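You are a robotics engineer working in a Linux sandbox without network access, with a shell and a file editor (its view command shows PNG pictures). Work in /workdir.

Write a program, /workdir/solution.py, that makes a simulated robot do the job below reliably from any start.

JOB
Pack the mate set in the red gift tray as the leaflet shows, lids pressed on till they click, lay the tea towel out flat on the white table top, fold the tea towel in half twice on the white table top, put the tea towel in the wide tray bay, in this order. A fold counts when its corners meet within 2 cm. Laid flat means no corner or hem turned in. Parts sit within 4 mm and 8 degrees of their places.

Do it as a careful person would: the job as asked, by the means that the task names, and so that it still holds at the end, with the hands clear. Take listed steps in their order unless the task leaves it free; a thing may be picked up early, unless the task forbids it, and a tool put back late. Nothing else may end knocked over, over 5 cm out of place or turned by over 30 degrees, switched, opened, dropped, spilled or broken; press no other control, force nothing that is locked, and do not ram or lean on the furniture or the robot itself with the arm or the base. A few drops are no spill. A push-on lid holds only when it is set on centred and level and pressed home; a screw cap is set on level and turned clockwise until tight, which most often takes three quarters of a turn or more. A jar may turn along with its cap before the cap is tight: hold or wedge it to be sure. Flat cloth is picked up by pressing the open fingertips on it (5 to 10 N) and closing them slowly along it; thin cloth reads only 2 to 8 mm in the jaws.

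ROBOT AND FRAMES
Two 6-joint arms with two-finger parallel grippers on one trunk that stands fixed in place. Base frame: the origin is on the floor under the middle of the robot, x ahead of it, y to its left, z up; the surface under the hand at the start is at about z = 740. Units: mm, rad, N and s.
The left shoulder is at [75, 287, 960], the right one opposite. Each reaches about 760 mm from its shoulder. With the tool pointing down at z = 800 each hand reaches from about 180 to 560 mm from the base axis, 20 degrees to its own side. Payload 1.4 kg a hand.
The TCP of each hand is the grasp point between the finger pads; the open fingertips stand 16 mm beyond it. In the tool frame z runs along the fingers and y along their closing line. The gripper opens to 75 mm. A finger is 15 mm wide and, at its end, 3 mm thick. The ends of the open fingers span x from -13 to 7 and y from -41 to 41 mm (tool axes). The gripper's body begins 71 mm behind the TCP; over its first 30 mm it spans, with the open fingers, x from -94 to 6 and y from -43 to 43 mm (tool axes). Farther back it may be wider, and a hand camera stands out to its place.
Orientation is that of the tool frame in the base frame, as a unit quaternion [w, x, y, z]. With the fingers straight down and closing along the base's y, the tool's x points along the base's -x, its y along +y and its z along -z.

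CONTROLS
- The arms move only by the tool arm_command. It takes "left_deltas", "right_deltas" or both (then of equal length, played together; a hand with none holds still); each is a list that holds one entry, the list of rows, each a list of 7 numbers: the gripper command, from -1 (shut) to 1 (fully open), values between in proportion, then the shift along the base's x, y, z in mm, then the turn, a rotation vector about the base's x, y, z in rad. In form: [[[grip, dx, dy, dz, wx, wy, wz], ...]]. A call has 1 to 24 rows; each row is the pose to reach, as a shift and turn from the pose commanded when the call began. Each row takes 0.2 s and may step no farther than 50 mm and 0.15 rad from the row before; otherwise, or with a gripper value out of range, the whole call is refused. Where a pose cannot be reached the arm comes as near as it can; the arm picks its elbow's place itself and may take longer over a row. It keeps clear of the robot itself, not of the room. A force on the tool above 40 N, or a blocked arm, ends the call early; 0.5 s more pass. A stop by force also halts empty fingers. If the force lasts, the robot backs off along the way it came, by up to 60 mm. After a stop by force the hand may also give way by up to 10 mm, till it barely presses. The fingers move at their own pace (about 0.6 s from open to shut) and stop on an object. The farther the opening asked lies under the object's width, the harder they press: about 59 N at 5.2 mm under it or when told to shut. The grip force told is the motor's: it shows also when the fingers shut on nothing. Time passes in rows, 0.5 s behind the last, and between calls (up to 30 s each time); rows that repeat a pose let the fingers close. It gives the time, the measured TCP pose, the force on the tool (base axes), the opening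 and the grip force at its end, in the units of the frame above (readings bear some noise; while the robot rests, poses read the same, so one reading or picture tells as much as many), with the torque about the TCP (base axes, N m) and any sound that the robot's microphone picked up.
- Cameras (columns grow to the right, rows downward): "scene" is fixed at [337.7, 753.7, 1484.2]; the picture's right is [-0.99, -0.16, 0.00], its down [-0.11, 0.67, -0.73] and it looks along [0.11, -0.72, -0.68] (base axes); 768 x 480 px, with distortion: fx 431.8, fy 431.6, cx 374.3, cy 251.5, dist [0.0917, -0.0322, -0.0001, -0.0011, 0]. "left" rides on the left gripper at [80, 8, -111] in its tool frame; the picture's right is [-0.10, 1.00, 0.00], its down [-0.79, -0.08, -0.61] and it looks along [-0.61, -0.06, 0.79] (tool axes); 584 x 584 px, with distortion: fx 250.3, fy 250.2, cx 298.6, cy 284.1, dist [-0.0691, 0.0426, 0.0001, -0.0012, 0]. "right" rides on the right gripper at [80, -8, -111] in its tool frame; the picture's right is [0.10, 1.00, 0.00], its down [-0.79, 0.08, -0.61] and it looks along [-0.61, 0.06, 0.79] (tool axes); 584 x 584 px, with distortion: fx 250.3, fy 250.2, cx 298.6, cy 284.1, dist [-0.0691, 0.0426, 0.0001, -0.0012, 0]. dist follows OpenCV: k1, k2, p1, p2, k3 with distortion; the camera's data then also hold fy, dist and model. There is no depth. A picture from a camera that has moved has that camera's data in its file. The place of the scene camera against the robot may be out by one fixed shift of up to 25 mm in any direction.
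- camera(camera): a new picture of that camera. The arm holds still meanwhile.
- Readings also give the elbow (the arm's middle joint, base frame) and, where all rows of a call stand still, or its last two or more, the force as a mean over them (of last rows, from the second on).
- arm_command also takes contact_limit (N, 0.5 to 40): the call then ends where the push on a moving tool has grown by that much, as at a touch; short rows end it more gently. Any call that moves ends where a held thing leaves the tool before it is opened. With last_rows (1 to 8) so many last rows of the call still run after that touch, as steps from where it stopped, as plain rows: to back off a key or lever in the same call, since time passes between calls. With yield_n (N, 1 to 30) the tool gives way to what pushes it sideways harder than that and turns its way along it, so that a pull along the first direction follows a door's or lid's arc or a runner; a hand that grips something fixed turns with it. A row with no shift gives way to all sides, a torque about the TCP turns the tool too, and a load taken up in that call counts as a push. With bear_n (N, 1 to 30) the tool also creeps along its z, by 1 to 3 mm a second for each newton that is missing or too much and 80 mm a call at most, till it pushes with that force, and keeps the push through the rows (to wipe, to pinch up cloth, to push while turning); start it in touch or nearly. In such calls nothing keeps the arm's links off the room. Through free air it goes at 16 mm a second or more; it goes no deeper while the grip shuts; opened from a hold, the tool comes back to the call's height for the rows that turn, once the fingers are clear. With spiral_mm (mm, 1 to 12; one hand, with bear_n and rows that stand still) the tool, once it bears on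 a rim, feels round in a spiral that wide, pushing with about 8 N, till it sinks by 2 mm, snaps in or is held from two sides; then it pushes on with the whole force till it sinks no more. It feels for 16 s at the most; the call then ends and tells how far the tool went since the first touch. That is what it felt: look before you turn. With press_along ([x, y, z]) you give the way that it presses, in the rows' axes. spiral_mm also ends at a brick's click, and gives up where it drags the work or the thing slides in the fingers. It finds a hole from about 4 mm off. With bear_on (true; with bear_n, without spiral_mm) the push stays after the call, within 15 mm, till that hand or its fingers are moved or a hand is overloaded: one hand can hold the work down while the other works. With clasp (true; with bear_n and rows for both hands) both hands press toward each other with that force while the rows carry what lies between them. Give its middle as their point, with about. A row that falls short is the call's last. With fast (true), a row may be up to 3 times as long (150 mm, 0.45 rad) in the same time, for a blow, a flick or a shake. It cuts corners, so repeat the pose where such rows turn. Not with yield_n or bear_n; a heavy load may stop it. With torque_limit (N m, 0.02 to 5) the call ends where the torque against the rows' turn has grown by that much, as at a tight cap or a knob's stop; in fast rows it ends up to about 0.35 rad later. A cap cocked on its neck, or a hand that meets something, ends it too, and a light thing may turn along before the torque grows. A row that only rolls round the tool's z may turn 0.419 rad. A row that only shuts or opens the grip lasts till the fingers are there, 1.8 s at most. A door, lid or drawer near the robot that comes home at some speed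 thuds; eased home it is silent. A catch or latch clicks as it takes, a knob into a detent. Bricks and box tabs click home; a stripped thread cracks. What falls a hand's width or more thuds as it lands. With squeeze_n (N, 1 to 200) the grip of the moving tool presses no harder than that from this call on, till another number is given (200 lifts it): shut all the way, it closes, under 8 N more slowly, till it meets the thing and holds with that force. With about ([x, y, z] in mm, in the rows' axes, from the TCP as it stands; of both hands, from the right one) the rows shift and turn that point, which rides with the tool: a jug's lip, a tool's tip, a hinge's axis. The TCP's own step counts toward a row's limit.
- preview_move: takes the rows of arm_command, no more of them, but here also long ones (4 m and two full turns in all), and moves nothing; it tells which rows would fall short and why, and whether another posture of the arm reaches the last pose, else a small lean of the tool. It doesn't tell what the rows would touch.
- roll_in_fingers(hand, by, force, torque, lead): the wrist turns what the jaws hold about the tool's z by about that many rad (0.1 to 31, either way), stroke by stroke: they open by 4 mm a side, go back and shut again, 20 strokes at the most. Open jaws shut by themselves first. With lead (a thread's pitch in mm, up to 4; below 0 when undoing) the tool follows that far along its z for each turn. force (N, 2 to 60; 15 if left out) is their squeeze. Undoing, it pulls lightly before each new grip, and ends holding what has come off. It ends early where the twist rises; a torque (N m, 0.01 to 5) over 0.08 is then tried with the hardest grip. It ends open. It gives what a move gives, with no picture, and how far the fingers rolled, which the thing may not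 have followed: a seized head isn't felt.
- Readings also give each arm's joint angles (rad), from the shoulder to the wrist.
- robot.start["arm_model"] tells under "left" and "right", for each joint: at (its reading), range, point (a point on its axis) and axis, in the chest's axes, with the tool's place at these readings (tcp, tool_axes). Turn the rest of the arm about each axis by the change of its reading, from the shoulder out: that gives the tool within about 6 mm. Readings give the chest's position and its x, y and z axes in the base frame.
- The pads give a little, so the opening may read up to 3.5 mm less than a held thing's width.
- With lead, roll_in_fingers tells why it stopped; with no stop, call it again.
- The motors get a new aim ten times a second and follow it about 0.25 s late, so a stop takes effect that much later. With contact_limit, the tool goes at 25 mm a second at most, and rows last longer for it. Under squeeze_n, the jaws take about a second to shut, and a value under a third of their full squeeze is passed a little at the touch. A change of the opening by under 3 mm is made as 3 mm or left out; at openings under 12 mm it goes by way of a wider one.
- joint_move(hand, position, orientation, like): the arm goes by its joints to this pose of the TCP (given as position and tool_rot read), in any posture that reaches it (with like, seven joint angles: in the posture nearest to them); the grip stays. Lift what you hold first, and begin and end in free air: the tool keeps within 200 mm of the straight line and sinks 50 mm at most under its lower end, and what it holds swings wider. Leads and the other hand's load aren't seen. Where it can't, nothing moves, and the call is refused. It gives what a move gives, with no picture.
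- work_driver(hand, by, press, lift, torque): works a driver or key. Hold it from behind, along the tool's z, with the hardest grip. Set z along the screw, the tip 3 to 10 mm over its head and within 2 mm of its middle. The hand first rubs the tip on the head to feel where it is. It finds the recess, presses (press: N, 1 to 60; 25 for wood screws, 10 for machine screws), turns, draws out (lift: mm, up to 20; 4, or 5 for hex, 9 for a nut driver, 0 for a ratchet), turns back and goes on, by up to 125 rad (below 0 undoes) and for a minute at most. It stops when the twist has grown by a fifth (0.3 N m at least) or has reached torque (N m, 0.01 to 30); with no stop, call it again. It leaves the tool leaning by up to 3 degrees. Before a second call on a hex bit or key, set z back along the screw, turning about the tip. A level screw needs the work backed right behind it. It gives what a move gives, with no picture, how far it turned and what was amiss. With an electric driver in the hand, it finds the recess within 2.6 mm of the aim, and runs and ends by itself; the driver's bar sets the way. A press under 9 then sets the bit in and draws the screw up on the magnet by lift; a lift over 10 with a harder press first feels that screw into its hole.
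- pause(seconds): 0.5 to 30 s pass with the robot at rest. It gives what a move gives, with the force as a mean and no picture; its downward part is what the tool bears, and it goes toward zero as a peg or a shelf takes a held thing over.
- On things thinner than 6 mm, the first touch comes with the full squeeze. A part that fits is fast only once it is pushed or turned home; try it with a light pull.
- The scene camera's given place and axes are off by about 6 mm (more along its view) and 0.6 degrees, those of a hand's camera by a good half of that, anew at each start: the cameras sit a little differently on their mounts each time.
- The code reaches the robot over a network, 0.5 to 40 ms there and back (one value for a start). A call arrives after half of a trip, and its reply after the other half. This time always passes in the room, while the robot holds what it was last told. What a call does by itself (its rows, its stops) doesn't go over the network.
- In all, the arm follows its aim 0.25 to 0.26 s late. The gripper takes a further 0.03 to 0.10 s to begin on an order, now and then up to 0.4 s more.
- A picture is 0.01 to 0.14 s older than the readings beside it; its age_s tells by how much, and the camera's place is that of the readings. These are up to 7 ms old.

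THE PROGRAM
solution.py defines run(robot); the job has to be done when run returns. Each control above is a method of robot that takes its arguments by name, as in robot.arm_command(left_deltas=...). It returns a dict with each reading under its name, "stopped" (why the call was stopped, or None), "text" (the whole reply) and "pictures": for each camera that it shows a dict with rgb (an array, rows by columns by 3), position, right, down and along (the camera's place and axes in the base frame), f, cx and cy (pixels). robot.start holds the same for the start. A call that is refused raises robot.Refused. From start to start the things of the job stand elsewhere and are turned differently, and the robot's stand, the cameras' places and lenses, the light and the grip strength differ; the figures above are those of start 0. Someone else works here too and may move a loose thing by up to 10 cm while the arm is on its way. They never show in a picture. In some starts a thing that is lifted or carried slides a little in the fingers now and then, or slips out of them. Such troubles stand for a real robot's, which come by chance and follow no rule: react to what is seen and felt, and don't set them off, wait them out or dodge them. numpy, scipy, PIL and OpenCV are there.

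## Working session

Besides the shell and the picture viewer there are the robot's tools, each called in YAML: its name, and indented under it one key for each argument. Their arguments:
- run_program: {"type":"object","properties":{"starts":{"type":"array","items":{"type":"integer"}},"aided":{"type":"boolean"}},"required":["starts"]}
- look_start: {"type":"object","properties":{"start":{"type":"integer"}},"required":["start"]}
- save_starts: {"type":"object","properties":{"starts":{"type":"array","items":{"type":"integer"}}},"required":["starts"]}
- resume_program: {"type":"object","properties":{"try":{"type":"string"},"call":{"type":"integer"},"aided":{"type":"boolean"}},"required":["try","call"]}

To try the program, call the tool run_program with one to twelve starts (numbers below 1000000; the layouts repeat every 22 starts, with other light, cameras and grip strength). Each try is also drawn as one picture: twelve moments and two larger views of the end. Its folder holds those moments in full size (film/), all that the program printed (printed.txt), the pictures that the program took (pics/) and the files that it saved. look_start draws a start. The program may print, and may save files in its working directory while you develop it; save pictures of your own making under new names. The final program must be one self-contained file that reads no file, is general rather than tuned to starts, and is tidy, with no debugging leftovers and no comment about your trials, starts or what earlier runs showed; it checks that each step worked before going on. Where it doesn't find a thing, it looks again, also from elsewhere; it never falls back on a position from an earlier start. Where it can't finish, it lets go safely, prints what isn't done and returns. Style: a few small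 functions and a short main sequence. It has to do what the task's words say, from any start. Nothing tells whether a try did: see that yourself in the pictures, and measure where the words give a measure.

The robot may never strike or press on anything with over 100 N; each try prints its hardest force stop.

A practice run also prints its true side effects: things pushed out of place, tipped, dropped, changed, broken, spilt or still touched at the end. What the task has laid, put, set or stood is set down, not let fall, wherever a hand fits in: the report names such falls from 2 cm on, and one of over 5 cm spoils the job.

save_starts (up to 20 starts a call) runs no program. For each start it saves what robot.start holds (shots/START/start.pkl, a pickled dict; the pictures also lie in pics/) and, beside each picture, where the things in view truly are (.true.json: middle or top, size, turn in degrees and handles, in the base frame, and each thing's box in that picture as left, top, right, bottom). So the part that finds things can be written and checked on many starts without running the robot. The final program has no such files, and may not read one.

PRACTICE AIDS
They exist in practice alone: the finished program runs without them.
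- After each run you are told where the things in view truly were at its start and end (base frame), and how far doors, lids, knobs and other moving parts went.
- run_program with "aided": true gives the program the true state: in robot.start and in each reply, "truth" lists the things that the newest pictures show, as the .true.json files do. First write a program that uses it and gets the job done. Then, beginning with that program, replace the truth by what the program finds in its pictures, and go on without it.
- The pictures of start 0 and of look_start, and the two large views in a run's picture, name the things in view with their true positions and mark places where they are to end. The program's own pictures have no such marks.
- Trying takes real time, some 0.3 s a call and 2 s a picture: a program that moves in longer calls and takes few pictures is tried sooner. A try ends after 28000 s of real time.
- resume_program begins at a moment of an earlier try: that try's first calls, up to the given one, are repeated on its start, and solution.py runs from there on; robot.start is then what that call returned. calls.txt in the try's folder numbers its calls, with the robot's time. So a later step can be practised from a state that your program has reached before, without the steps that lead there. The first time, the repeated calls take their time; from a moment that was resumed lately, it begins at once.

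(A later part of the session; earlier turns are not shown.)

```bash
cd /workdir; ls; ls src dev runs | head -120; wc -l src/*.py; grep -c . runs/021_start0/log.txt; cut -c1-90 runs/021_start0/log.txt | head -100
```

```text
build.py
dev
pics
runs
shots
solution.py
src
start0
v
dev:
c1.py
fing.py
fit1.py
fit2.pkl
fit2.py
fit3.py
g1.py
g2.py
g3.py
heap.py
k1.pkl
k1.py
k2.py
kin.py
l1.py
l2.py
lg.sh
lib0.py
m1.py
m2.py
m3.py
mont.py
off.py
p1.py
r1.py
r2.py
s1.py
s2.py
s3.py
sc.py
show.py
state.py
sum.py
sum2.py
t1.py
t2.py
top.py
vis.py
w1.py
w2.py
w3.py
w4.py
z.py
zc.py
zk.py
zz.py

runs:
003_start0
004_start0
005_start17
005_start3
005_start6
006_start0
006_start10
006_start7
007_start0
007_start12
007_start3
007_start7
008_start0
008_start12
008_start3
008_start7
009_start0
009_start3
010_start0
010_start3
011_start0
011_start12
011_start3
011_start7
012_start0
012_start3
012_start6
012_start7
013_start0
013_start1
013_start2
013_start3
013_start4
013_start5
014_start0
014_start1
014_start2
014_start3
014_start5
014_start6
015_start6
016_start6
017_start0
017_start1
017_start10
017_start2
017_start3
017_start5
017_start7
017_start8
018_start0
018_start1
018_start10
018_start11
018_start12
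018_start2
018_start3
018_start4
018_start5
018_start6
018_start7
018_start8
019_start2
020_start0
020_start1
020_start10
020_start11
020_start12
020_start2
020_start3
020_start4
   288 src/core.py
    56 src/debug.py
    28 src/exp.py
    36 src/fold.py
   295 src/hands.py
   210 src/hands_old.py
   318 src/pack.py
   130 src/parts.py
    16 src/state.py
    89 src/towel.py
   127 src/tray.py
   138 src/vision.py
    52 src/x1.py
    67 src/x10.py
    45 src/x11.py
    14 src/x12.py
    70 src/x2.py
    18 src/x3.py
    14 src/x4.py
    67 src/x5.py
    65 src/x6.py
    43 src/x7.py
    46 src/x8.py
    29 src/x9.py
  2261 total
82
  t3.8 r3 r n16 [341.4  -1.3 867.3] e [-1.2 -0.2 -0.6] [-0.   0.4 -0. ] F [-0.7 -1.3  0.1]
  t3.8 r3 l n16 [438.6 341.3 867.3] e [-0.2 -0.6  1.1] [ 0.1 -0.1 -0.2] F [-7.5 -2.9 -0.2]
[375, 180] 0 130 10 10 0 1 23 right hand would fall short: row 1 (row 1: the arm can't tak
[375, 180] 0 130 20 10 1 1 4 every row is in reach
[375, 180] 0 130 20 20 1 1 4 left hand would fall short: row 1 (row 1: the arm would meet 
[375, 180] 0 130 25 25 1 0 -5 left hand would fall short: row 1 (row 1: the arm would meet
[375, 180] 0 130 30 30 1 0 -10 left hand would fall short: row 1 (row 1: joint 4 at its en
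[375, 180] 0 110 10 10 0 1 33 right hand would fall short: row 1 (row 1: the arm would mee
[375, 180] 0 110 20 10 0 1 14 every row is in reach
[375, 180] 0 110 20 20 0 1 14 left hand would fall short: row 1 (row 1: the arm would meet
[375, 180] 0 110 25 25 1 0 5 left hand would fall short: row 1 (row 1: the arm would meet 
[375, 180] 0 110 30 30 1 0 -1 left hand would fall short: row 1 (row 1: joint 4 at its end
[375, 180] 12 130 10 10 0 1 24 every row is in reach
[375, 180] 12 130 20 10 1 1 5 every row is in reach
[375, 180] 12 130 20 20 1 1 5 every row is in reach
[375, 180] 12 130 25 25 1 0 -3 left hand would fall short: row 1 (row 1: the arm would mee
[375, 180] 12 130 30 30 1 0 -9 left hand would fall short: row 1 (row 1: joint 4 at its en
[375, 180] 12 110 10 10 0 1 34 right hand would fall short: row 1 (row 1: the arm would me
[375, 180] 12 110 20 10 1 1 15 every row is in reach
[375, 180] 12 110 20 20 1 1 15 every row is in reach
[375, 180] 12 110 25 25 1 1 6 left hand would fall short: row 1 (row 1: the arm would meet
[375, 180] 12 110 30 30 1 0 0 left hand would fall short: row 1 (row 1: joint 4 at its end
[375, 180] 24 130 10 10 0 1 32 every row is in reach
[375, 180] 24 130 20 10 1 1 14 every row is in reach
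[375, 180] 24 130 20 20 1 1 14 every row is in reach
[375, 180] 24 130 25 25 1 1 6 every row is in reach
[375, 180] 24 130 30 30 1 0 0 every row is in reach
[375, 180] 24 110 10 10 0 1 41 right hand would fall short: row 1 (row 1: the arm would me
[375, 180] 24 110 20 10 1 1 23 every row is in reach
[375, 180] 24 110 20 20 1 1 23 every row is in reach
[375, 180] 24 110 25 25 1 1 15 every row is in reach
[375, 180] 24 110 30 30 1 0 9 every row is in reach
[375, 180] 36 130 10 10 1 1 46 every row is in reach
[375, 180] 36 130 20 10 1 1 30 every row is in reach
[375, 180] 36 130 20 20 1 1 30 every row is in reach
[375, 180] 36 130 25 25 1 1 23 every row is in reach
[375, 180] 36 130 30 30 1 1 18 every row is in reach
[375, 180] 36 110 10 10 0 1 54 right hand would fall short: row 1 (row 1: the arm would me
[375, 180] 36 110 20 10 1 1 38 every row is in reach
[375, 180] 36 110 20 20 1 1 38 every row is in reach
[375, 180] 36 110 25 25 1 1 31 every row is in reach
[375, 180] 36 110 30 30 1 1 26 every row is in reach
[375, 80] 0 130 10 10 1 1 23 right hand would fall short: row 1 (row 1: the arm would meet
[375, 80] 0 130 20 10 1 1 4 every row is in reach
[375, 80] 0 130 20 20 1 0 4 left hand would fall short: row 1 (row 1: the arm would meet t
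[375, 80] 0 130 25 25 1 0 -5 left hand would fall short: row 1 (row 1: joint 4 at its end 
[375, 80] 0 130 30 30 1 0 -10 left hand would fall short: row 1 (row 1: joint 4 at its end
[375, 80] 0 110 10 10 1 1 33 right hand would fall short: row 1 (row 1: the arm would meet
[375, 80] 0 110 20 10 1 1 14 every row is in reach
[375, 80] 0 110 20 20 1 0 14 left hand would fall short: row 1 (row 1: the arm would meet 
[375, 80] 0 110 25 25 1 0 5 left hand would fall short: row 1 (row 1: joint 4 at its end (
[375, 80] 0 110 30 30 1 0 -1 left hand would fall short: row 1 (row 1: joint 4 at its end 
[375, 80] 12 130 10 10 1 1 24 right hand would fall short: row 1 (row 1: the arm would mee
[375, 80] 12 130 20 10 1 1 5 every row is in reach
[375, 80] 12 130 20 20 1 0 5 every row is in reach
[375, 80] 12 130 25 25 1 0 -3 left hand would fall short: row 1 (row 1: joint 4 at its end
[375, 80] 12 130 30 30 1 0 -9 left hand would fall short: row 1 (row 1: joint 4 at its end
[375, 80] 12 110 10 10 1 1 34 right hand would fall short: row 1 (row 1: the arm would mee
[375, 80] 12 110 20 10 1 1 15 every row is in reach
[375, 80] 12 110 20 20 1 1 15 every row is in reach
[375, 80] 12 110 25 25 1 0 6 left hand would fall short: row 1 (row 1: joint 4 at its end 
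[375, 80] 12 110 30 30 1 0 0 left hand would fall short: row 1 (row 1: joint 4 at its end 
[375, 80] 24 130 10 10 1 1 32 right hand would fall short: row 1 (row 1: the arm would mee
[375, 80] 24 130 20 10 1 1 14 every row is in reach
[375, 80] 24 130 20 20 1 1 14 every row is in reach
[375, 80] 24 130 25 25 1 1 6 every row is in reach
[375, 80] 24 130 30 30 1 0 0 left hand would fall short: row 1 (row 1: joint 4 at its end 
[375, 80] 24 110 10 10 1 1 41 right hand would fall short: row 1 (row 1: the arm would mee
[375, 80] 24 110 20 10 1 1 23 every row is in reach
[375, 80] 24 110 20 20 1 1 23 every row is in reach
[375, 80] 24 110 25 25 1 1 15 every row is in reach
[375, 80] 24 110 30 30 1 0 9 every row is in reach
[375, 80] 36 130 10 10 1 1 46 right hand would fall short: row 1 (row 1: the arm would mee
[375, 80] 36 130 20 10 1 1 30 every row is in reach
[375, 80] 36 130 20 20 1 1 30 every row is in reach
[375, 80] 36 130 25 25 1 1 23 every row is in reach
[375, 80] 36 130 30 30 1 1 18 every row is in reach
[375, 80] 36 110 10 10 1 1 54 left hand would fall short: row 1 (row 1: the arm would meet
[375, 80] 36 110 20 10 1 1 38 every row is in reach
[375, 80] 36 110 20 20 1 1 38 every row is in reach
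[375, 80] 36 110 25 25 1 1 31 every row is in reach
[375, 80] 36 110 30 30 1 1 26 every row is in reach
```

```bash
cd /workdir; cat build.py; cat src/core.py
```

```text
import sys
parts=sys.argv[1:]
src=''.join(open(f'src/{p}.py').read() for p in parts)
compile(src,'solution.py','exec')
open('solution.py','w').write(src)
"""Packs the mate set in the gift tray, then spreads, folds and packs the tea towel."""
from itertools import product

import cv2
import numpy as np
from scipy.cluster.hierarchy import fclusterdata
from scipy.interpolate import CubicSpline
from scipy.ndimage import map_coordinates
from scipy.optimize import least_squares
from scipy.spatial.distance import cdist, pdist
from scipy.spatial.transform import Rotation

TABLE = 740.0
UP = np.array([0.0, 0.0, 1.0])
DOWN = np.diag([-1.0, 1.0, -1.0])


class Trouble(Exception):
    """A step could not be done."""


# ---------------------------------------------------------------- geometry

def turn(rotvec):
    return cv2.Rodrigues(np.asarray(rotvec, float))[0]


def turn_vector(matrix):
    return Rotation.from_matrix(matrix).as_rotvec()


def about(axis, angle):
    return turn(np.eye(3)[axis] * angle)


def unit(v):
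    v = np.asarray(v, float)
    return v / (np.linalg.norm(v, axis=-1, keepdims=True) + 1e-9)


def length(v):
    return np.linalg.norm(v, axis=-1)


def at(point, z):
    return np.array([point[0], point[1], z], float)


def heading(v):
    return np.degrees(np.arctan2(v[1], v[0]))


def toward(degrees):
    return np.array([np.cos(np.radians(degrees)), np.sin(np.radians(degrees)), 0.0])


def wrap(degrees, period=360):
    return (degrees + period / 2) % period - period / 2


def placed(pose, points):
    """Points of a thing's own frame, for the thing at this pose. A pose is a point and a frame."""
    return pose[0] + np.asarray(points, float) @ pose[1].T


def joined(first, second):
    return placed(first, second[0]), first[1] @ second[1]


def undone(pose):
    return -pose[0] @ pose[1], pose[1].T


def camera_pose(picture):
    left, _, right = np.linalg.svd(np.transpose([picture["right"], picture["down"], picture["along"]]))
    return np.array(picture["position"], float), left @ right


def facing(yaw, tilt=0.0):
    """Fingers down, camera looking toward `yaw`, fingertips swung forward by `tilt` degrees."""
    return about(2, np.radians(yaw)) @ about(1, -np.radians(tilt)) @ DOWN


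# ---------------------------------------------------------------- arms

JOINT_LOW = np.array([-2.4, -1.35, 0.62, -1.45, -1.4, -1.96])
JOINT_HIGH = np.array([2.4, 1.95, 2.75, 1.45, 1.4, 1.96])
STIFFNESS = np.array([50.0, 75, 80, 10, 5, 5]) * 1000  # N mm per rad
LEANS = sorted(product(range(-50, 100, 2), range(-90, 91, 10)), key=lambda pair: abs(pair[0]) + 2.5 * abs(pair[1]))
HAND_BALLS = np.array([(x, side * y, z, radius) for side in (1, -1) for x, y, z, radius in (
    (4, 35, 12, 4), (-4, 35, 12, 4), (2, 37, -3, 4), (-14, 37, -3, 4), (0, 40, -22, 7), (-26, 40, -22, 7),
    (-4, 46, -42, 10), (-38, 46, -42, 10), (-10, 30, -84, 17), (-45, 30, -84, 17), (-80, 30, -84, 17),
    (-20, 50, -115, 25), (-70, 50, -115, 25), (80, 14, -120, 28), (35, 0, -125, 25), (60, 0, -70, 6), (42, 0, -35, 6))])


def forward(q):
    """Pose of the TCP, from the foot of the arm, at the joint angles q."""
    frame = about(2, q[0])
    point = frame @ [20, 0, 0]
    for angle, link in ((q[1], [0, 0, 264]), (q[2] - np.pi / 2, [245, 0, 60]), (q[3] - np.pi / 2, [0, 0, -74])):
        frame = frame @ about(1, angle)
        point = point + frame @ link
    frame = frame @ about(0, q[4]) @ about(2, -q[5])
    return point + frame @ [-44, 0, -166], frame @ DOWN


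def inverse(point, frame):
    """Joint angles for a pose of the TCP; beyond its reach the arm is taken as stretched."""
    wrist = point - frame @ [44, 0, 166]
    swing = np.arctan2(wrist[1], wrist[0])
    local = about(2, -swing) @ frame
    pitch = np.arctan2(local[0, 2], -local[2, 2])
    out = np.hypot(wrist[0], wrist[1]) - 20 - 74 * np.sin(pitch)
    up = wrist[2] + 74 * np.cos(pitch)
    upper, fore = 264, np.hypot(245, 60)
    bend = np.arccos(np.clip((out ** 2 + up ** 2 - upper ** 2 - fore ** 2) / (2 * upper * fore), -1, 1))
    shoulder = np.arctan2(out, up) - np.arctan2(fore * np.sin(bend), upper + fore * np.cos(bend))
    elbow = bend + np.arctan2(60, 245)
    return np.array([swing, shoulder, elbow, np.pi - pitch - shoulder - elbow,
                     np.arcsin(np.clip(local[1, 2], -1, 1)), np.arctan2(local[1, 0], local[1, 1])])


def friction(q):
    """How far each joint stays behind its command."""
    return np.radians([0.22, max(0.52, 0.0018 * (length(forward(q)[0][:2]) - 40)), 0.48, 0.43, 0.33, 0.33])


def give(q):
    """How far each joint gives way to a push of 1 N from below."""
    return np.array([forward(q + step)[0][2] - forward(q)[0][2] for step in np.eye(6) * 0.001]) * 1000 / STIFFNESS


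def off_base(pose):
    """How far the hand stays from the robot's base plate, which overhangs the table."""
    x, y, z = placed(pose, HAND_BALLS[:, :3]).T
    return (length(np.maximum(np.c_[x - 163, np.abs(y) - 475, np.abs(z - 877) - 42], 0)) - HAND_BALLS[:, 3]).min()


class Arm:
    """One arm. Its poses are true ones: the readings, corrected by what its camera has seen."""

    def __init__(self, robot, name):
        self.robot, self.name = robot, name
        self.side = 1 if name == "left" else -1
        self.foot = np.array([60.0, 300.0 * self.side, 960.0])
        self.errors = np.zeros(12)  # joint offsets, shift of the foot, turn of the camera
        self.lens_shift = np.zeros(3)
        self.white = np.full(3, 190.0)
        self.lag = self.lead = self.strain = np.zeros(6)
        self.read(robot.start)
        self.gap = self.opening
        self.mount = joined(undone(self.pose()), camera_pose(robot.start["pictures"][name]))

    def read(self, reply):
        w, x, y, z = reply[self.name + "_tool_rot"]
        self.q = inverse(reply[self.name + "_position"] - self.foot, Rotation.from_quat([x, y, z, w]).as_matrix())
        self.opening, self.grip = reply[self.name + "_opening"], reply[self.name + "_grasp_force"]
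        self.force = np.array(reply[self.name + "_wrist_force"], float)

    def pose(self, q=None, errors=None):
        errors = self.errors if errors is None else errors
        point, frame = forward((self.q if q is None else q) + errors[:6])
        return point + self.foot + errors[6:9], frame

    def eye(self, q=None, errors=None):
        """The true pose of the hand's camera."""
        errors = self.errors if errors is None else errors
        return joined(self.pose(q, errors), (self.mount[0] + self.lens_shift, self.mount[1] @ turn(errors[9:])))

    @property
    def point(self):
        return self.pose()[0]

    @property
    def frame(self):
        return self.pose()[1]

    def joints(self, point, frame):
        return inverse(point - self.foot - self.errors[6:9], frame) - self.errors[:6]

    def reaches(self, point, frame, margin=0.0):
        q = self.joints(point, frame)
        return bool(np.all(q > JOINT_LOW + margin) and np.all(q < JOINT_HIGH - margin))

    def bearing(self, point):
        return heading(np.asarray(point)[:2] - self.foot[:2])

    def leaned(self, point, frame):
        """The frame, swung outward or inward, and turned if need be, just far enough for the arm to reach the point."""
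        axis = toward(self.bearing(point) - 90)
        for least, (lean, spin) in product((0, -15), LEANS):
            swung = turn(axis * np.radians(lean)) @ about(2, np.radians(spin)) @ frame
            if self.reaches(point, swung) and off_base((point, swung)) > least:
                return swung
        raise Trouble(f"the {self.name} hand cannot reach {np.round(point)}")

    def commands(self, poses, pushes):
        """Joint angles to command for these true poses and downward pushes, each joint led by its friction."""
        q, lag, result = self.q + self.strain, self.lag - self.strain, []
        for pose, push in zip(poses, pushes):
            goal = self.joints(*pose)
            self.strain = -push * give(goal) if push else np.zeros(6)
            lag = np.clip(lag + 8 * (goal + self.strain - q), -friction(goal), friction(goal))
            q = goal + self.strain
            result.append(q + lag)
        self.lead = lag
        return result

    def follow(self, reply, command, touching):
        """Takes in a reply and keeps track of how far the command leads each joint."""
        self.read(reply)
        self.lag, band = command - self.q, friction(self.q)
        if reply["stopped"] or not touching:
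            self.lag = np.where(np.abs(self.lead) > 0.95 * band, self.lead, np.clip(self.lag, -band, band))
            self.strain = np.zeros(6)


def between(start, end, share):
    """The pose that lies this share of the way from one pose to another."""
    return (start[0] + (end[0] - start[0]) * share,
            turn(turn_vector(end[1] @ start[1].T) * share) @ start[1])


def in_rows(paths, step):
    """Cuts paths of equally many poses into rows that are no longer than `step`."""
    here = {arm: arm.pose() for arm in paths}
    rows = {arm: [] for arm in paths}
    for index in range(len(next(iter(paths.values())))):
        count = max(max(length(path[index][0] - here[arm][0]) / step,
                        length(turn_vector(path[index][1] @ here[arm][1].T)) / 0.1) for arm, path in paths.items())
        count = max(1, int(np.ceil(count)))
        for arm, path in paths.items():
            for k in range(1, count + 1):
                point, frame = between(here[arm], path[index], k / count)
                rows[arm].append((point, frame if arm.reaches(point, frame, -0.05) else arm.leaned(point, frame)))
            here[arm] = path[index]
    return rows


def play(rows, gaps=None, pushes=None, **options):
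    """Sends rows of true poses, optionally with finger gaps and downward pushes, in as many calls as it takes."""
    count = len(next(iter(rows.values())))
    touching, pushes = pushes is not None, np.zeros(count) + (0 if pushes is None else pushes)
    for first in range(0, count, 24):
        deltas, last = {}, {}
        for arm, poses in rows.items():
            origin = previous = forward(arm.q + arm.lag)
            deltas[arm.name + "_deltas"] = [lines := []]
            for k, command in enumerate(arm.commands(poses[first:first + 24], pushes[first:])):
                pose = forward(command)
                size = max(length(pose[0] - previous[0]) / 49, length(turn_vector(pose[1] @ previous[1].T)) / 0.145)
                previous = pose = between(previous, pose, 1 / max(size, 1))
                arm.gap = gaps[arm][first + k] if gaps and arm in gaps else arm.gap
                lines.append([float(v) for v in (np.clip(arm.gap / 37.5 - 1, -1, 1), *(pose[0] - origin[0]),
                                                 *turn_vector(pose[1] @ origin[1].T))])
            last[arm] = inverse(*previous)
        reply = arm.robot.arm_command(**deltas, **options)
        for arm in rows:
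            arm.follow(reply, last[arm], touching)
        note(reply, rows, first, options)  #D
        if reply["stopped"]:
            break
    return reply


def travel(paths, step=35.0, within=8.0, **options):
    """Moves one or both hands along their paths, and makes up for a miss at the end."""
    for _ in range(4):
        reply = play({arm: rows + rows[-1:] for arm, rows in in_rows(paths, step).items()}, **options)
        paths = {arm: path[-1:] for arm, path in paths.items()}
        if reply["stopped"] or all(length(arm.point - path[0][0]) < within for arm, path in paths.items()):
            break
    return reply


def move(arm, point, frame=None, **options):
    return travel({arm: [(np.asarray(point, float), arm.frame if frame is None else frame)]}, **options)


def fingers(gaps, rows=3, **options):
    """Takes the fingers of one or both hands to these gaps while the hands hold still."""
    return play({arm: [arm.pose()] * (rows + 1) for arm in gaps},
                {arm: [*np.linspace(arm.gap, gap, rows + 1)[1:], gap] for arm, gap in gaps.items()}, **options)


def ease(*arms):
    """Takes the push off hands that press on something."""
    return play({arm: [arm.pose()] * 4 for arm in arms}, pushes=0)
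```

```bash
cd /workdir; cat src/hands.py; cat src/fold.py; cat src/exp.py
```

```text
# ---------------------------------------------------------------- handling cloth

def tip_at(point, frame):
    """The hand's pose with its fingertips at this point."""
    return point - frame @ [7 * np.clip(-12 * frame[2, 0], -1, 1), 0, 16], frame


def tips(arm):
    return 2 * arm.point - tip_at(arm.point, arm.frame)[0]


def yaw_of(frame):
    return wrap(heading(frame[:, 1]) - 90)


def pinch_pose(arm, point, yaw, leeway=10):
    """The point, or else the nearest that can be reached, with a steep frame near this yaw that has level fingertips."""
    best = np.clip((point[0] - 480) / 4, 0, 16) * np.cos(np.radians(yaw))
    options = sorted(product(range(-leeway, leeway + 1, 10), range(-36, 61, 4)), key=lambda pair: abs(pair[0]) + abs(pair[1] - best))
    for shift in range(0, 80, 8):
        spot = np.maximum(point + shift * unit(at([390, point[1]], point[2]) - point), [205, -1000, 0])
        for swing, tilt in options:
            poses = [tip_at(at(spot, TABLE + z), facing(yaw + swing, tilt)) for z in (0, 60)]
            if all(arm.reaches(*pose, 0.04) and off_base(pose) > 0 for pose in poses):
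                return spot, poses[0][1]
    raise Trouble(f"the {arm.name} hand cannot reach the towel")


def sweep(paths, frames, step=30.0, within=12.0):
    """Takes the fingertips along these points; the hands lean away from the given frames only as reach demands."""
    def pose(arm, point):
        return tip_at(point, arm.leaned(tip_at(point, frames[arm])[0], frames[arm]))

    return travel({arm: [pose(arm, np.maximum(point, [195, -1000, 0])) for point in points] for arm, points in paths.items()}, step, within)


def towel_view(bench, arm, pose):
    """A picture from this pose of the open hand, without the packed half of the tray."""
    arm.gap = 75
    move(arm, pose[0], arm.leaned(*pose), step=45, within=25)
    view = View(arm)
    view.hide(placed(bench.tray, [(x, y, z) for x in (-150, 150) for y in (-212, -40) for z in (0, 100)]))
    hide_board(view)  #D
    return view


def look_down(bench, arm, point, frame, height=165):
    """A close picture of a place on the table, from a hand that stands much as it will when it grips there."""
    return towel_view(bench, arm, (at(point, CLOTH) - frame @ [35, 0, height], frame))


def pinch(spots, gap, push=7):
    """Presses the open fingertips on the cloth, closes them along it and lifts a little. Tells whether they hold it."""
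    def rows(heights):
        return {arm: [tip_at(at(point, floor[arm] + z), frame) for z in heights] for arm, (point, frame) in spots.items()}

    floor = {arm: TABLE for arm in spots}
    for arm in spots:
        arm.gap = gap
    travel(rows([80, 25]), 40, 4)
    play(rows([16, 8, 3, 2, 2, 2]), pushes=[0, 0, 0, 2, 4, 5])
    floor = {arm: tips(arm)[2] for arm in spots}
    say('floor', [round(z - TABLE, 1) for z in floor.values()])  #D
    for _ in range(3):
        gaps = [step for step in range(70, 12, -5) if step < min(arm.opening for arm in spots) - 3] + [0] * 5
        if not play(rows([0] * len(gaps)), {arm: gaps for arm in spots}, push)["stopped"]:
            break
    play(rows([0, 0, 6, 12, 12]), pushes=[3, 0, 0, 0, 0])
    say('held', [(arm.opening, arm.grip) for arm in spots])  #D
    return has_cloth(*spots)


def has_cloth(*arms):
    return all(arm.gap < 9 and arm.opening > 0.7 and arm.grip > 1.5 for arm in arms)


def raise_hands(arms):
    """Draws the hands up from the table, round the robot's base plate."""
    sweep({arm: [np.maximum(tips(arm) + z * UP, [x, -1000, 0]) for x, z in ((215, 35), (262, 70), (280, 130))] for arm in arms},
          {arm: arm.frame for arm in arms}, 25, 40)


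def release(arms, gap=50):
    """Opens the fingers just over the table and draws them up out of the cloth."""
    frames = {arm: facing(yaw_of(arm.frame)) for arm in arms}
    if any(tips(arm)[2] > TABLE + 45 for arm in arms):
        sweep({arm: [at(tips(arm), TABLE + 20)] for arm in arms}, frames)
    fingers({arm: max(gap, arm.gap) for arm in arms})
    raise_hands(arms)


def park(arm):
    move(arm, np.array([330, 500 * arm.side, 990.0]), facing(15 * arm.side, 5), step=45, within=50)


def overview(bench, stacked=False):
    """The open corners and the green points of the towel, from four pictures of the left hand."""
    park(bench.right)
    corners, green = [], []
    for x, y in ((280, 400), (390, 400), (370, 110), (270, 90)):
        view = towel_view(bench, bench.left, (np.array([x, bench.right_edge + y, 1020]), facing(0, 6)))
        corners += [(length(pose[0] - view.eye[0]), pose) for pose in corners_in(view, stacked)]
        green.append(green_points(view))
    distinct = []
    for _, pose in sorted(corners, key=lambda entry: entry[0]):
        distinct += [] if corner_near(distinct, pose[0], 30) else [pose]
    say('corners', [c[0][:2].round() for c in distinct])  #D
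    return distinct, np.vstack(green)


# ---------------------------------------------------------------- laying the towel out

CORNER_GRIP = np.array([29.0, 12.0, 0.0])
NEAR_EDGE = 222.0


def flat_corners(corners):
    """Near right, near left, far right and far left corner, if the towel lies flat in front of the robot; else None."""
    for first in corners:
        places = placed(first, [[0, 0, 0], [TOWEL[0], 0, 0], [0, TOWEL[1], 0], [*TOWEL, 0]])
        four = [corner_near(corners, place, 70) for place in places]
        if first[1][1, 0] > 0.95 and first[1][0, 1] > 0 and all(four):
            misses = pdist([pose[0][:2] for pose in four]) - pdist(places)
            say('flat misses', misses)  #D
            if np.abs(misses).max() < 20:
                return four
    return None


def extremes(points):
    return points[list(np.unravel_index(cdist(points, points).argmax(), (len(points),) * 2))]


def ends_to_lift(corners, green, last):
    """The ends of what is most likely a long edge, rather far from the x at which the hands last let go."""
    options = [(500, extremes(green))]
    for pose in corners:
        ends = placed(pose, [[20, 0, 0], [TOWEL[0] - 20, 0, 0]])
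        if other := corner_near(corners, ends[1], 90):
            ends[1], doubt = placed(other, [20, 0, 0]), 0
        else:
            nearest = green[length(green - placed(pose, [TOWEL[0] + 20, -30, 0])).argmin()]
            ends[1], doubt = nearest, 50 + 0.6 * length(nearest - ends[1])
        options.append((doubt - 0.4 * abs(ends[:, 0].mean() - last), ends))
    return sorted(min(options, key=lambda option: option[0])[1], key=lambda end: end @ toward(60))


def take_end(bench, arm, end, along, inward=None):
    """Pinches the corner, or else the outermost stripes, at one end of an edge. Returns the yaw for holding it, or None."""
    inward = along if inward is None else inward
    for attempt in range(3):
        yaw = heading(-along * arm.side) - 90
        view = look_down(bench, arm, end + 25 * inward, pinch_pose(arm, end + 15 * inward, yaw, 90)[1])
        green = green_points(view)
        corner = corner_near(corners_in(view), end, 60)
        if corner and corner[1][:, 0] @ along > 0.7:
            yaw, gap = heading(-corner[1][:, 0] * arm.side) - 90, 40 + 5 * attempt
            point = placed(corner, CORNER_GRIP + [4 * attempt, 3 * attempt, 0])
        elif len(green):
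            outermost, gap = green[length(green - end + 60 * inward).argmin()], 46 + 6 * attempt
            point = green[length(green - outermost) < 38].mean(0) + 9 * attempt * inward
        else:
            return None
        point, frame = pinch_pose(arm, point, yaw, 90)
        say('take_end', arm.name, bool(corner), point, round(yaw), round(yaw_of(frame)), gap)  #D
        if pinch({arm: (point, frame)}, gap):
            return float(np.clip(wrap(yaw_of(frame) - yaw), -90, 90))
        release([arm])
    return None


def stretch(bench, frames):
    """Lifts the towel and draws the hands apart until it is taut. Returns the y of each hand, or None after a slip."""
    left, right = bench.left, bench.right
    start, span = bench.right_edge + 45, length(tips(left) - tips(right))
    raise_hands(frames)
    for wanted in np.arange(max(span - 25, 270), 580, 20):
        sweep({right: [[400, start, 960]], left: [[400, start + wanted, 960]]}, frames, within=40)
        span = tips(left)[1] - tips(right)[1]
        say('stretch', round(wanted), round(span))  #D
        if not has_cloth(left, right):
            return None
        if 9 < wanted - span < 40:
            break
    return {right: start, left: start + span - 6}


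def draw(sides, frames, way, step=25):
    """Takes both hands side by side along a way of (x, height over the table)."""
    sweep({arm: [[x, y, TABLE + z] for x, z in way] for arm, y in sides.items()}, frames, step)


def smooth_out(arms):
    """Opens the fingers along the cloth, so that the outer ones draw the pinched corners flat."""
    starts = {arm: (tips(arm), arm.frame) for arm in arms}
    play({arm: [tip_at(at(point, TABLE + z), frame) for z in (5, 2, 2, 2)] for arm, (point, frame) in starts.items()}, pushes=[0, 1, 2, 2])
    gaps = np.linspace(12, 56, 6)
    play({arm: [tip_at(tips(arm) + [0, arm.side * gap / 2, 0], arm.frame) for gap in gaps] for arm in arms}, {arm: gaps for arm in arms}, 2)
    ease(*arms)


def taut_way(size, drag):
    """The way that lays a hanging cloth down taut: distances still to go, and heights. Its free edge slides by `drag`."""
    return [(size * left + drag * share, max(size * height, 10)) for left, share, height in (
        (1, 1, 1.06), (0.9, 1, 0.99), (0.73, 0.8, 0.9), (0.37, 0.5, 0.6), (0.135, 0.25, 0.3), (0.04, 0.1, 0.13), (0, 0, 0))]


def lay_out(bench, yaws, away):
    """Lets the towel hang from both hands and draws it down onto the table, away from the robot or toward it."""
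    frames = {arm: facing(yaw, 16 * away * np.cos(np.radians(yaw))) for arm, yaw in yaws.items()}
    if sides := stretch(bench, frames):
        along_hem = TOWEL[1] < sides[bench.left] - sides[bench.right] < TOWEL[0]
        inset = 10 if along_hem else 40
        end, sign = (NEAR_EDGE + TOWEL[1] - inset, -1) if away else (NEAR_EDGE + inset, 1)
        way = [(end + sign * distance, height) for distance, height in taut_way(TOWEL[1] - 10, 30)]
        draw(sides, frames, [(400 + 50 * sign, 365), way[0], way[0]])
        draw(sides, frames, way[1:5])
        draw(sides, {arm: pinch_pose(arm, at([end, sides[arm]], CLOTH), yaw)[1] for arm, yaw in yaws.items()}, way[5:])
        scene('lay')  #D
        if along_hem and all(abs(yaw) < 35 for yaw in yaws.values()):
            smooth_out(list(frames))
    release(list(frames))


def take_heap(bench, green):
    """Takes a heap by its near end and by the stripes on its flank. Returns the yaws for holding it."""
    left, right = bench.left, bench.right
    near, far = sorted(extremes(green), key=lambda end: end[0])
    along = unit(far - near)
    across = np.cross(UP, along)
    look_down(bench, right, near + 180 * along - 70 * across, facing(80))
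    c = corners() + bench.d
    point, frame = pinch_pose(right, at(c[2], CLOTH) - 26 * along + 14 * across, heading(along) + 90, 30)
    say('take_end', 'right', False, point, 0, round(yaw_of(frame)), 44)
    if not pinch({right: (point, frame)}, 44):
        return {right: None}
    yaws = {right: 0}
    if V['open'] == 'B':
        sweep({right: [tips(right) + [0, -20, 25], at(tips(right) + [10, -100, 0], TABLE + 150), [330, near[1] - 330, TABLE + 230], [330, near[1] - 470, TABLE + 170]]}, {right: facing(10, 10)})
        look_down(bench, left, near + [30, -30, 0], facing(0, -10), 230)
        yaws[left] = take_end(bench, left, at(corners()[3] + bench.d, CLOTH), toward(-85))
    elif V['open'] == 'C':
        sweep({right: [tips(right) + [0, -20, 25], at(tips(right) + [10, -130, 0], TABLE + 80)]}, {right: facing(60, 10)})
        look_down(bench, left, near + 60 * along, facing(0, -10))
        point, frame = pinch_pose(left, at(corners()[3] + bench.d, CLOTH) + 62 * along + 8 * across, heading(-along) - 90, 90)
        say('take_end', 'left', False, point, 0, round(yaw_of(frame)), 44)
        yaws[left] = float(np.clip(wrap(yaw_of(frame) - heading(-along) + 90), -90, 90)) if pinch({left: (point, frame)}, 44) else None
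    else:
        sweep({right: [tips(right) + [0, -20, 25], at(tips(right) + [-30, -150, 0], TABLE + 80)]}, {right: facing(70, 10)})
        yaws[right] = 60
        look_down(bench, left, far, facing(0, 10))
        yaws[left] = take_end(bench, left, at(corners()[1] + bench.d, CLOTH), toward(-120))
    return yaws


def make_room(right, target):
    """Swings the right hand, with its corner, round the place that the left hand is going to."""
    offset = at(tips(right) - target, 0)
    if offset[1] > -250:
        side = np.sign(offset[0])
        goal = target + [side * min(abs(offset[0]), np.sqrt(max(length(offset) ** 2 - 290 ** 2, 0))), -290, 0]
        raise_hands([right])
        sweep({right: [at([np.clip(goal[0], 290, 480), goal[1]], TABLE + 90)]}, {right: right.frame})


def spread(bench):
    """Lifts and lays the towel until it lies flat. Returns its corners."""
    left, right = bench.left, bench.right
    last = NEAR_EDGE
    for attempt in range(V['lays'] + 1):
        TAG[0] = 'T overview'  #D
        corners, green = overview(bench)
        if four := true_flat(bench, attempt == V['lays']):
            return four
        if attempt == V['lays']: break  #D
        if len(green) < 30:
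            raise Trouble("the towel is not to be seen")
        park(left)
        TAG[0] = 'T end'  #D
        if attempt == 0:
            yaws, away = take_heap(bench, green), V['open'] == 'E'
        else:
            first, second = ends_to_lift(corners, green, last)
            yaws, away = {right: take_end(bench, right, first, unit(second - first))}, np.cross(second - first, green.mean(0) - first)[2] > 0
            if yaws[right] is not None:
                make_room(right, second)
                yaws[left] = take_end(bench, left, second, unit(first - second))
        if None in yaws.values():
            release([right])
        else:
            lay_out(bench, yaws, away)
            last = NEAR_EDGE + TOWEL[1] * away
    raise Trouble("the towel does not lie flat")


# ---------------------------------------------------------------- folding the towel

def along_hem(first, second):
    """The pose of a corner, turned so that its long edge points at the other corner."""
    swing = heading(second[0] - first[0]) - heading(first[1][:, 0])
    return first[0], about(2, np.radians(swing)) @ first[1]


def aim(bench, arm, corner, spot, yaw, look, height=CLOTH):
    """Where and how a hand is to pinch a spot of the towel, after a close look at the dots round it."""
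    point = placed(corner, look)
    TAG[0] = 'T fold aim'  #D
    corner = by_dots(look_down(bench, arm, point, pinch_pose(arm, point, yaw)[1]), corner, spot, height) or corner
    return pinch_pose(arm, placed(corner, spot), yaw + wrap(heading(corner[1][:, 0]), 90))


def first_fold(bench, four):
    """Lifts the towel by the middles of its short edges and draws it down, doubled, toward the robot."""
    left, right = bench.left, bench.right
    middle = TOWEL[1] / 2 + 3
    park(left)
    spots = {arm: aim(bench, arm, along_hem(*two), [15, middle, 0], 90, [inset, middle, 0])
             for arm, two, inset in ((right, four[:2], 95), (left, four[1::-1], 45))}
    say('MID', [s[0] for s in spots.values()])  #D
    if pinch(spots, 44):
        TAG[0] = 'T pinched'; View(left); View(right)  #D
        sides, frames = {arm: tips(arm)[1] for arm in spots}, {arm: facing(90) for arm in spots}
        x = (tips(left)[0] + tips(right)[0]) / 2
        way = [(285 + distance, height) for distance, height in taut_way(172, 55)]
        draw(sides, frames, [(x, 90), (x, 195), (way[0][0], 195), way[0]], 20)
        draw(sides, frames, way[1:], 15)
        fingers({arm: 50 for arm in spots})
        draw(sides, frames, [(270, 25)])
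    release([left, right])

class Desk: pass
V = dict(lays=4)
def fresh(robot):
    L, R = Arm(robot, 'left'), Arm(robot, 'right')
    TAG[0] = 'cal'; say('start', start_no())
    b = Desk(); b.left, b.right = L, R
    b.tray = calibrate(R)
    move(R, [330, -580, 1000], facing(-30, 10))
    calibrate(L, b.tray)
    b.d = b.tray[0] - at(TRUTH['red gift tray']['centre'], TABLE)
    b.right_edge = b.tray[0][1] + 212 + 50
    return b
def true_poses(b):
    c = corners() + b.d * [1, 1, 0]; out = []
    for k in range(4):
        u, v = unit(at(c[[1, 0, 3, 2][k] if LONG01 else [3, 2, 1, 0][k]] - c[k], 0)), at(c[[3, 2, 1, 0][k] if LONG01 else [1, 0, 3, 2][k]] - c[k], 0)
        w = UP * np.sign(np.cross(u, v)[2]); out.append((at(c[k], CLOTH), np.c_[u, np.cross(w, u), w]))
    return out
LONG01 = True
def true_flat(b, anyway):
    c = corners(); ideal = np.array([[0, 0], [465, 0], [465, 349], [0, 349]])
    miss = pdist(c[:, :2]) - pdist(ideal); say('flat misses', miss.round(), c[:, 2], TRUTH['tea towel']['lies_open'])
    if np.abs(miss).max() < (40 if anyway else 13) and (anyway or c[:, 2].max() < 752) and TRUTH['tea towel']['lies_open'] > 0.93:
        P = sorted(true_poses(b), key=lambda p: p[0][0]); return sorted(P[:2], key=lambda p: p[0][1]) + sorted(P[2:], key=lambda p: p[0][1])
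def report(b, tag):
    TAG[0] = f'T {tag} overview'; cs, g = overview(b, True); park(b.left); c = corners()
    say('RESULT', tag, *[(c[i] - c[j]).round() for i, j in ((0, 3), (1, 2), (0, 1), (3, 2))], TRUTH['tea towel']['top_z']); return cs
```

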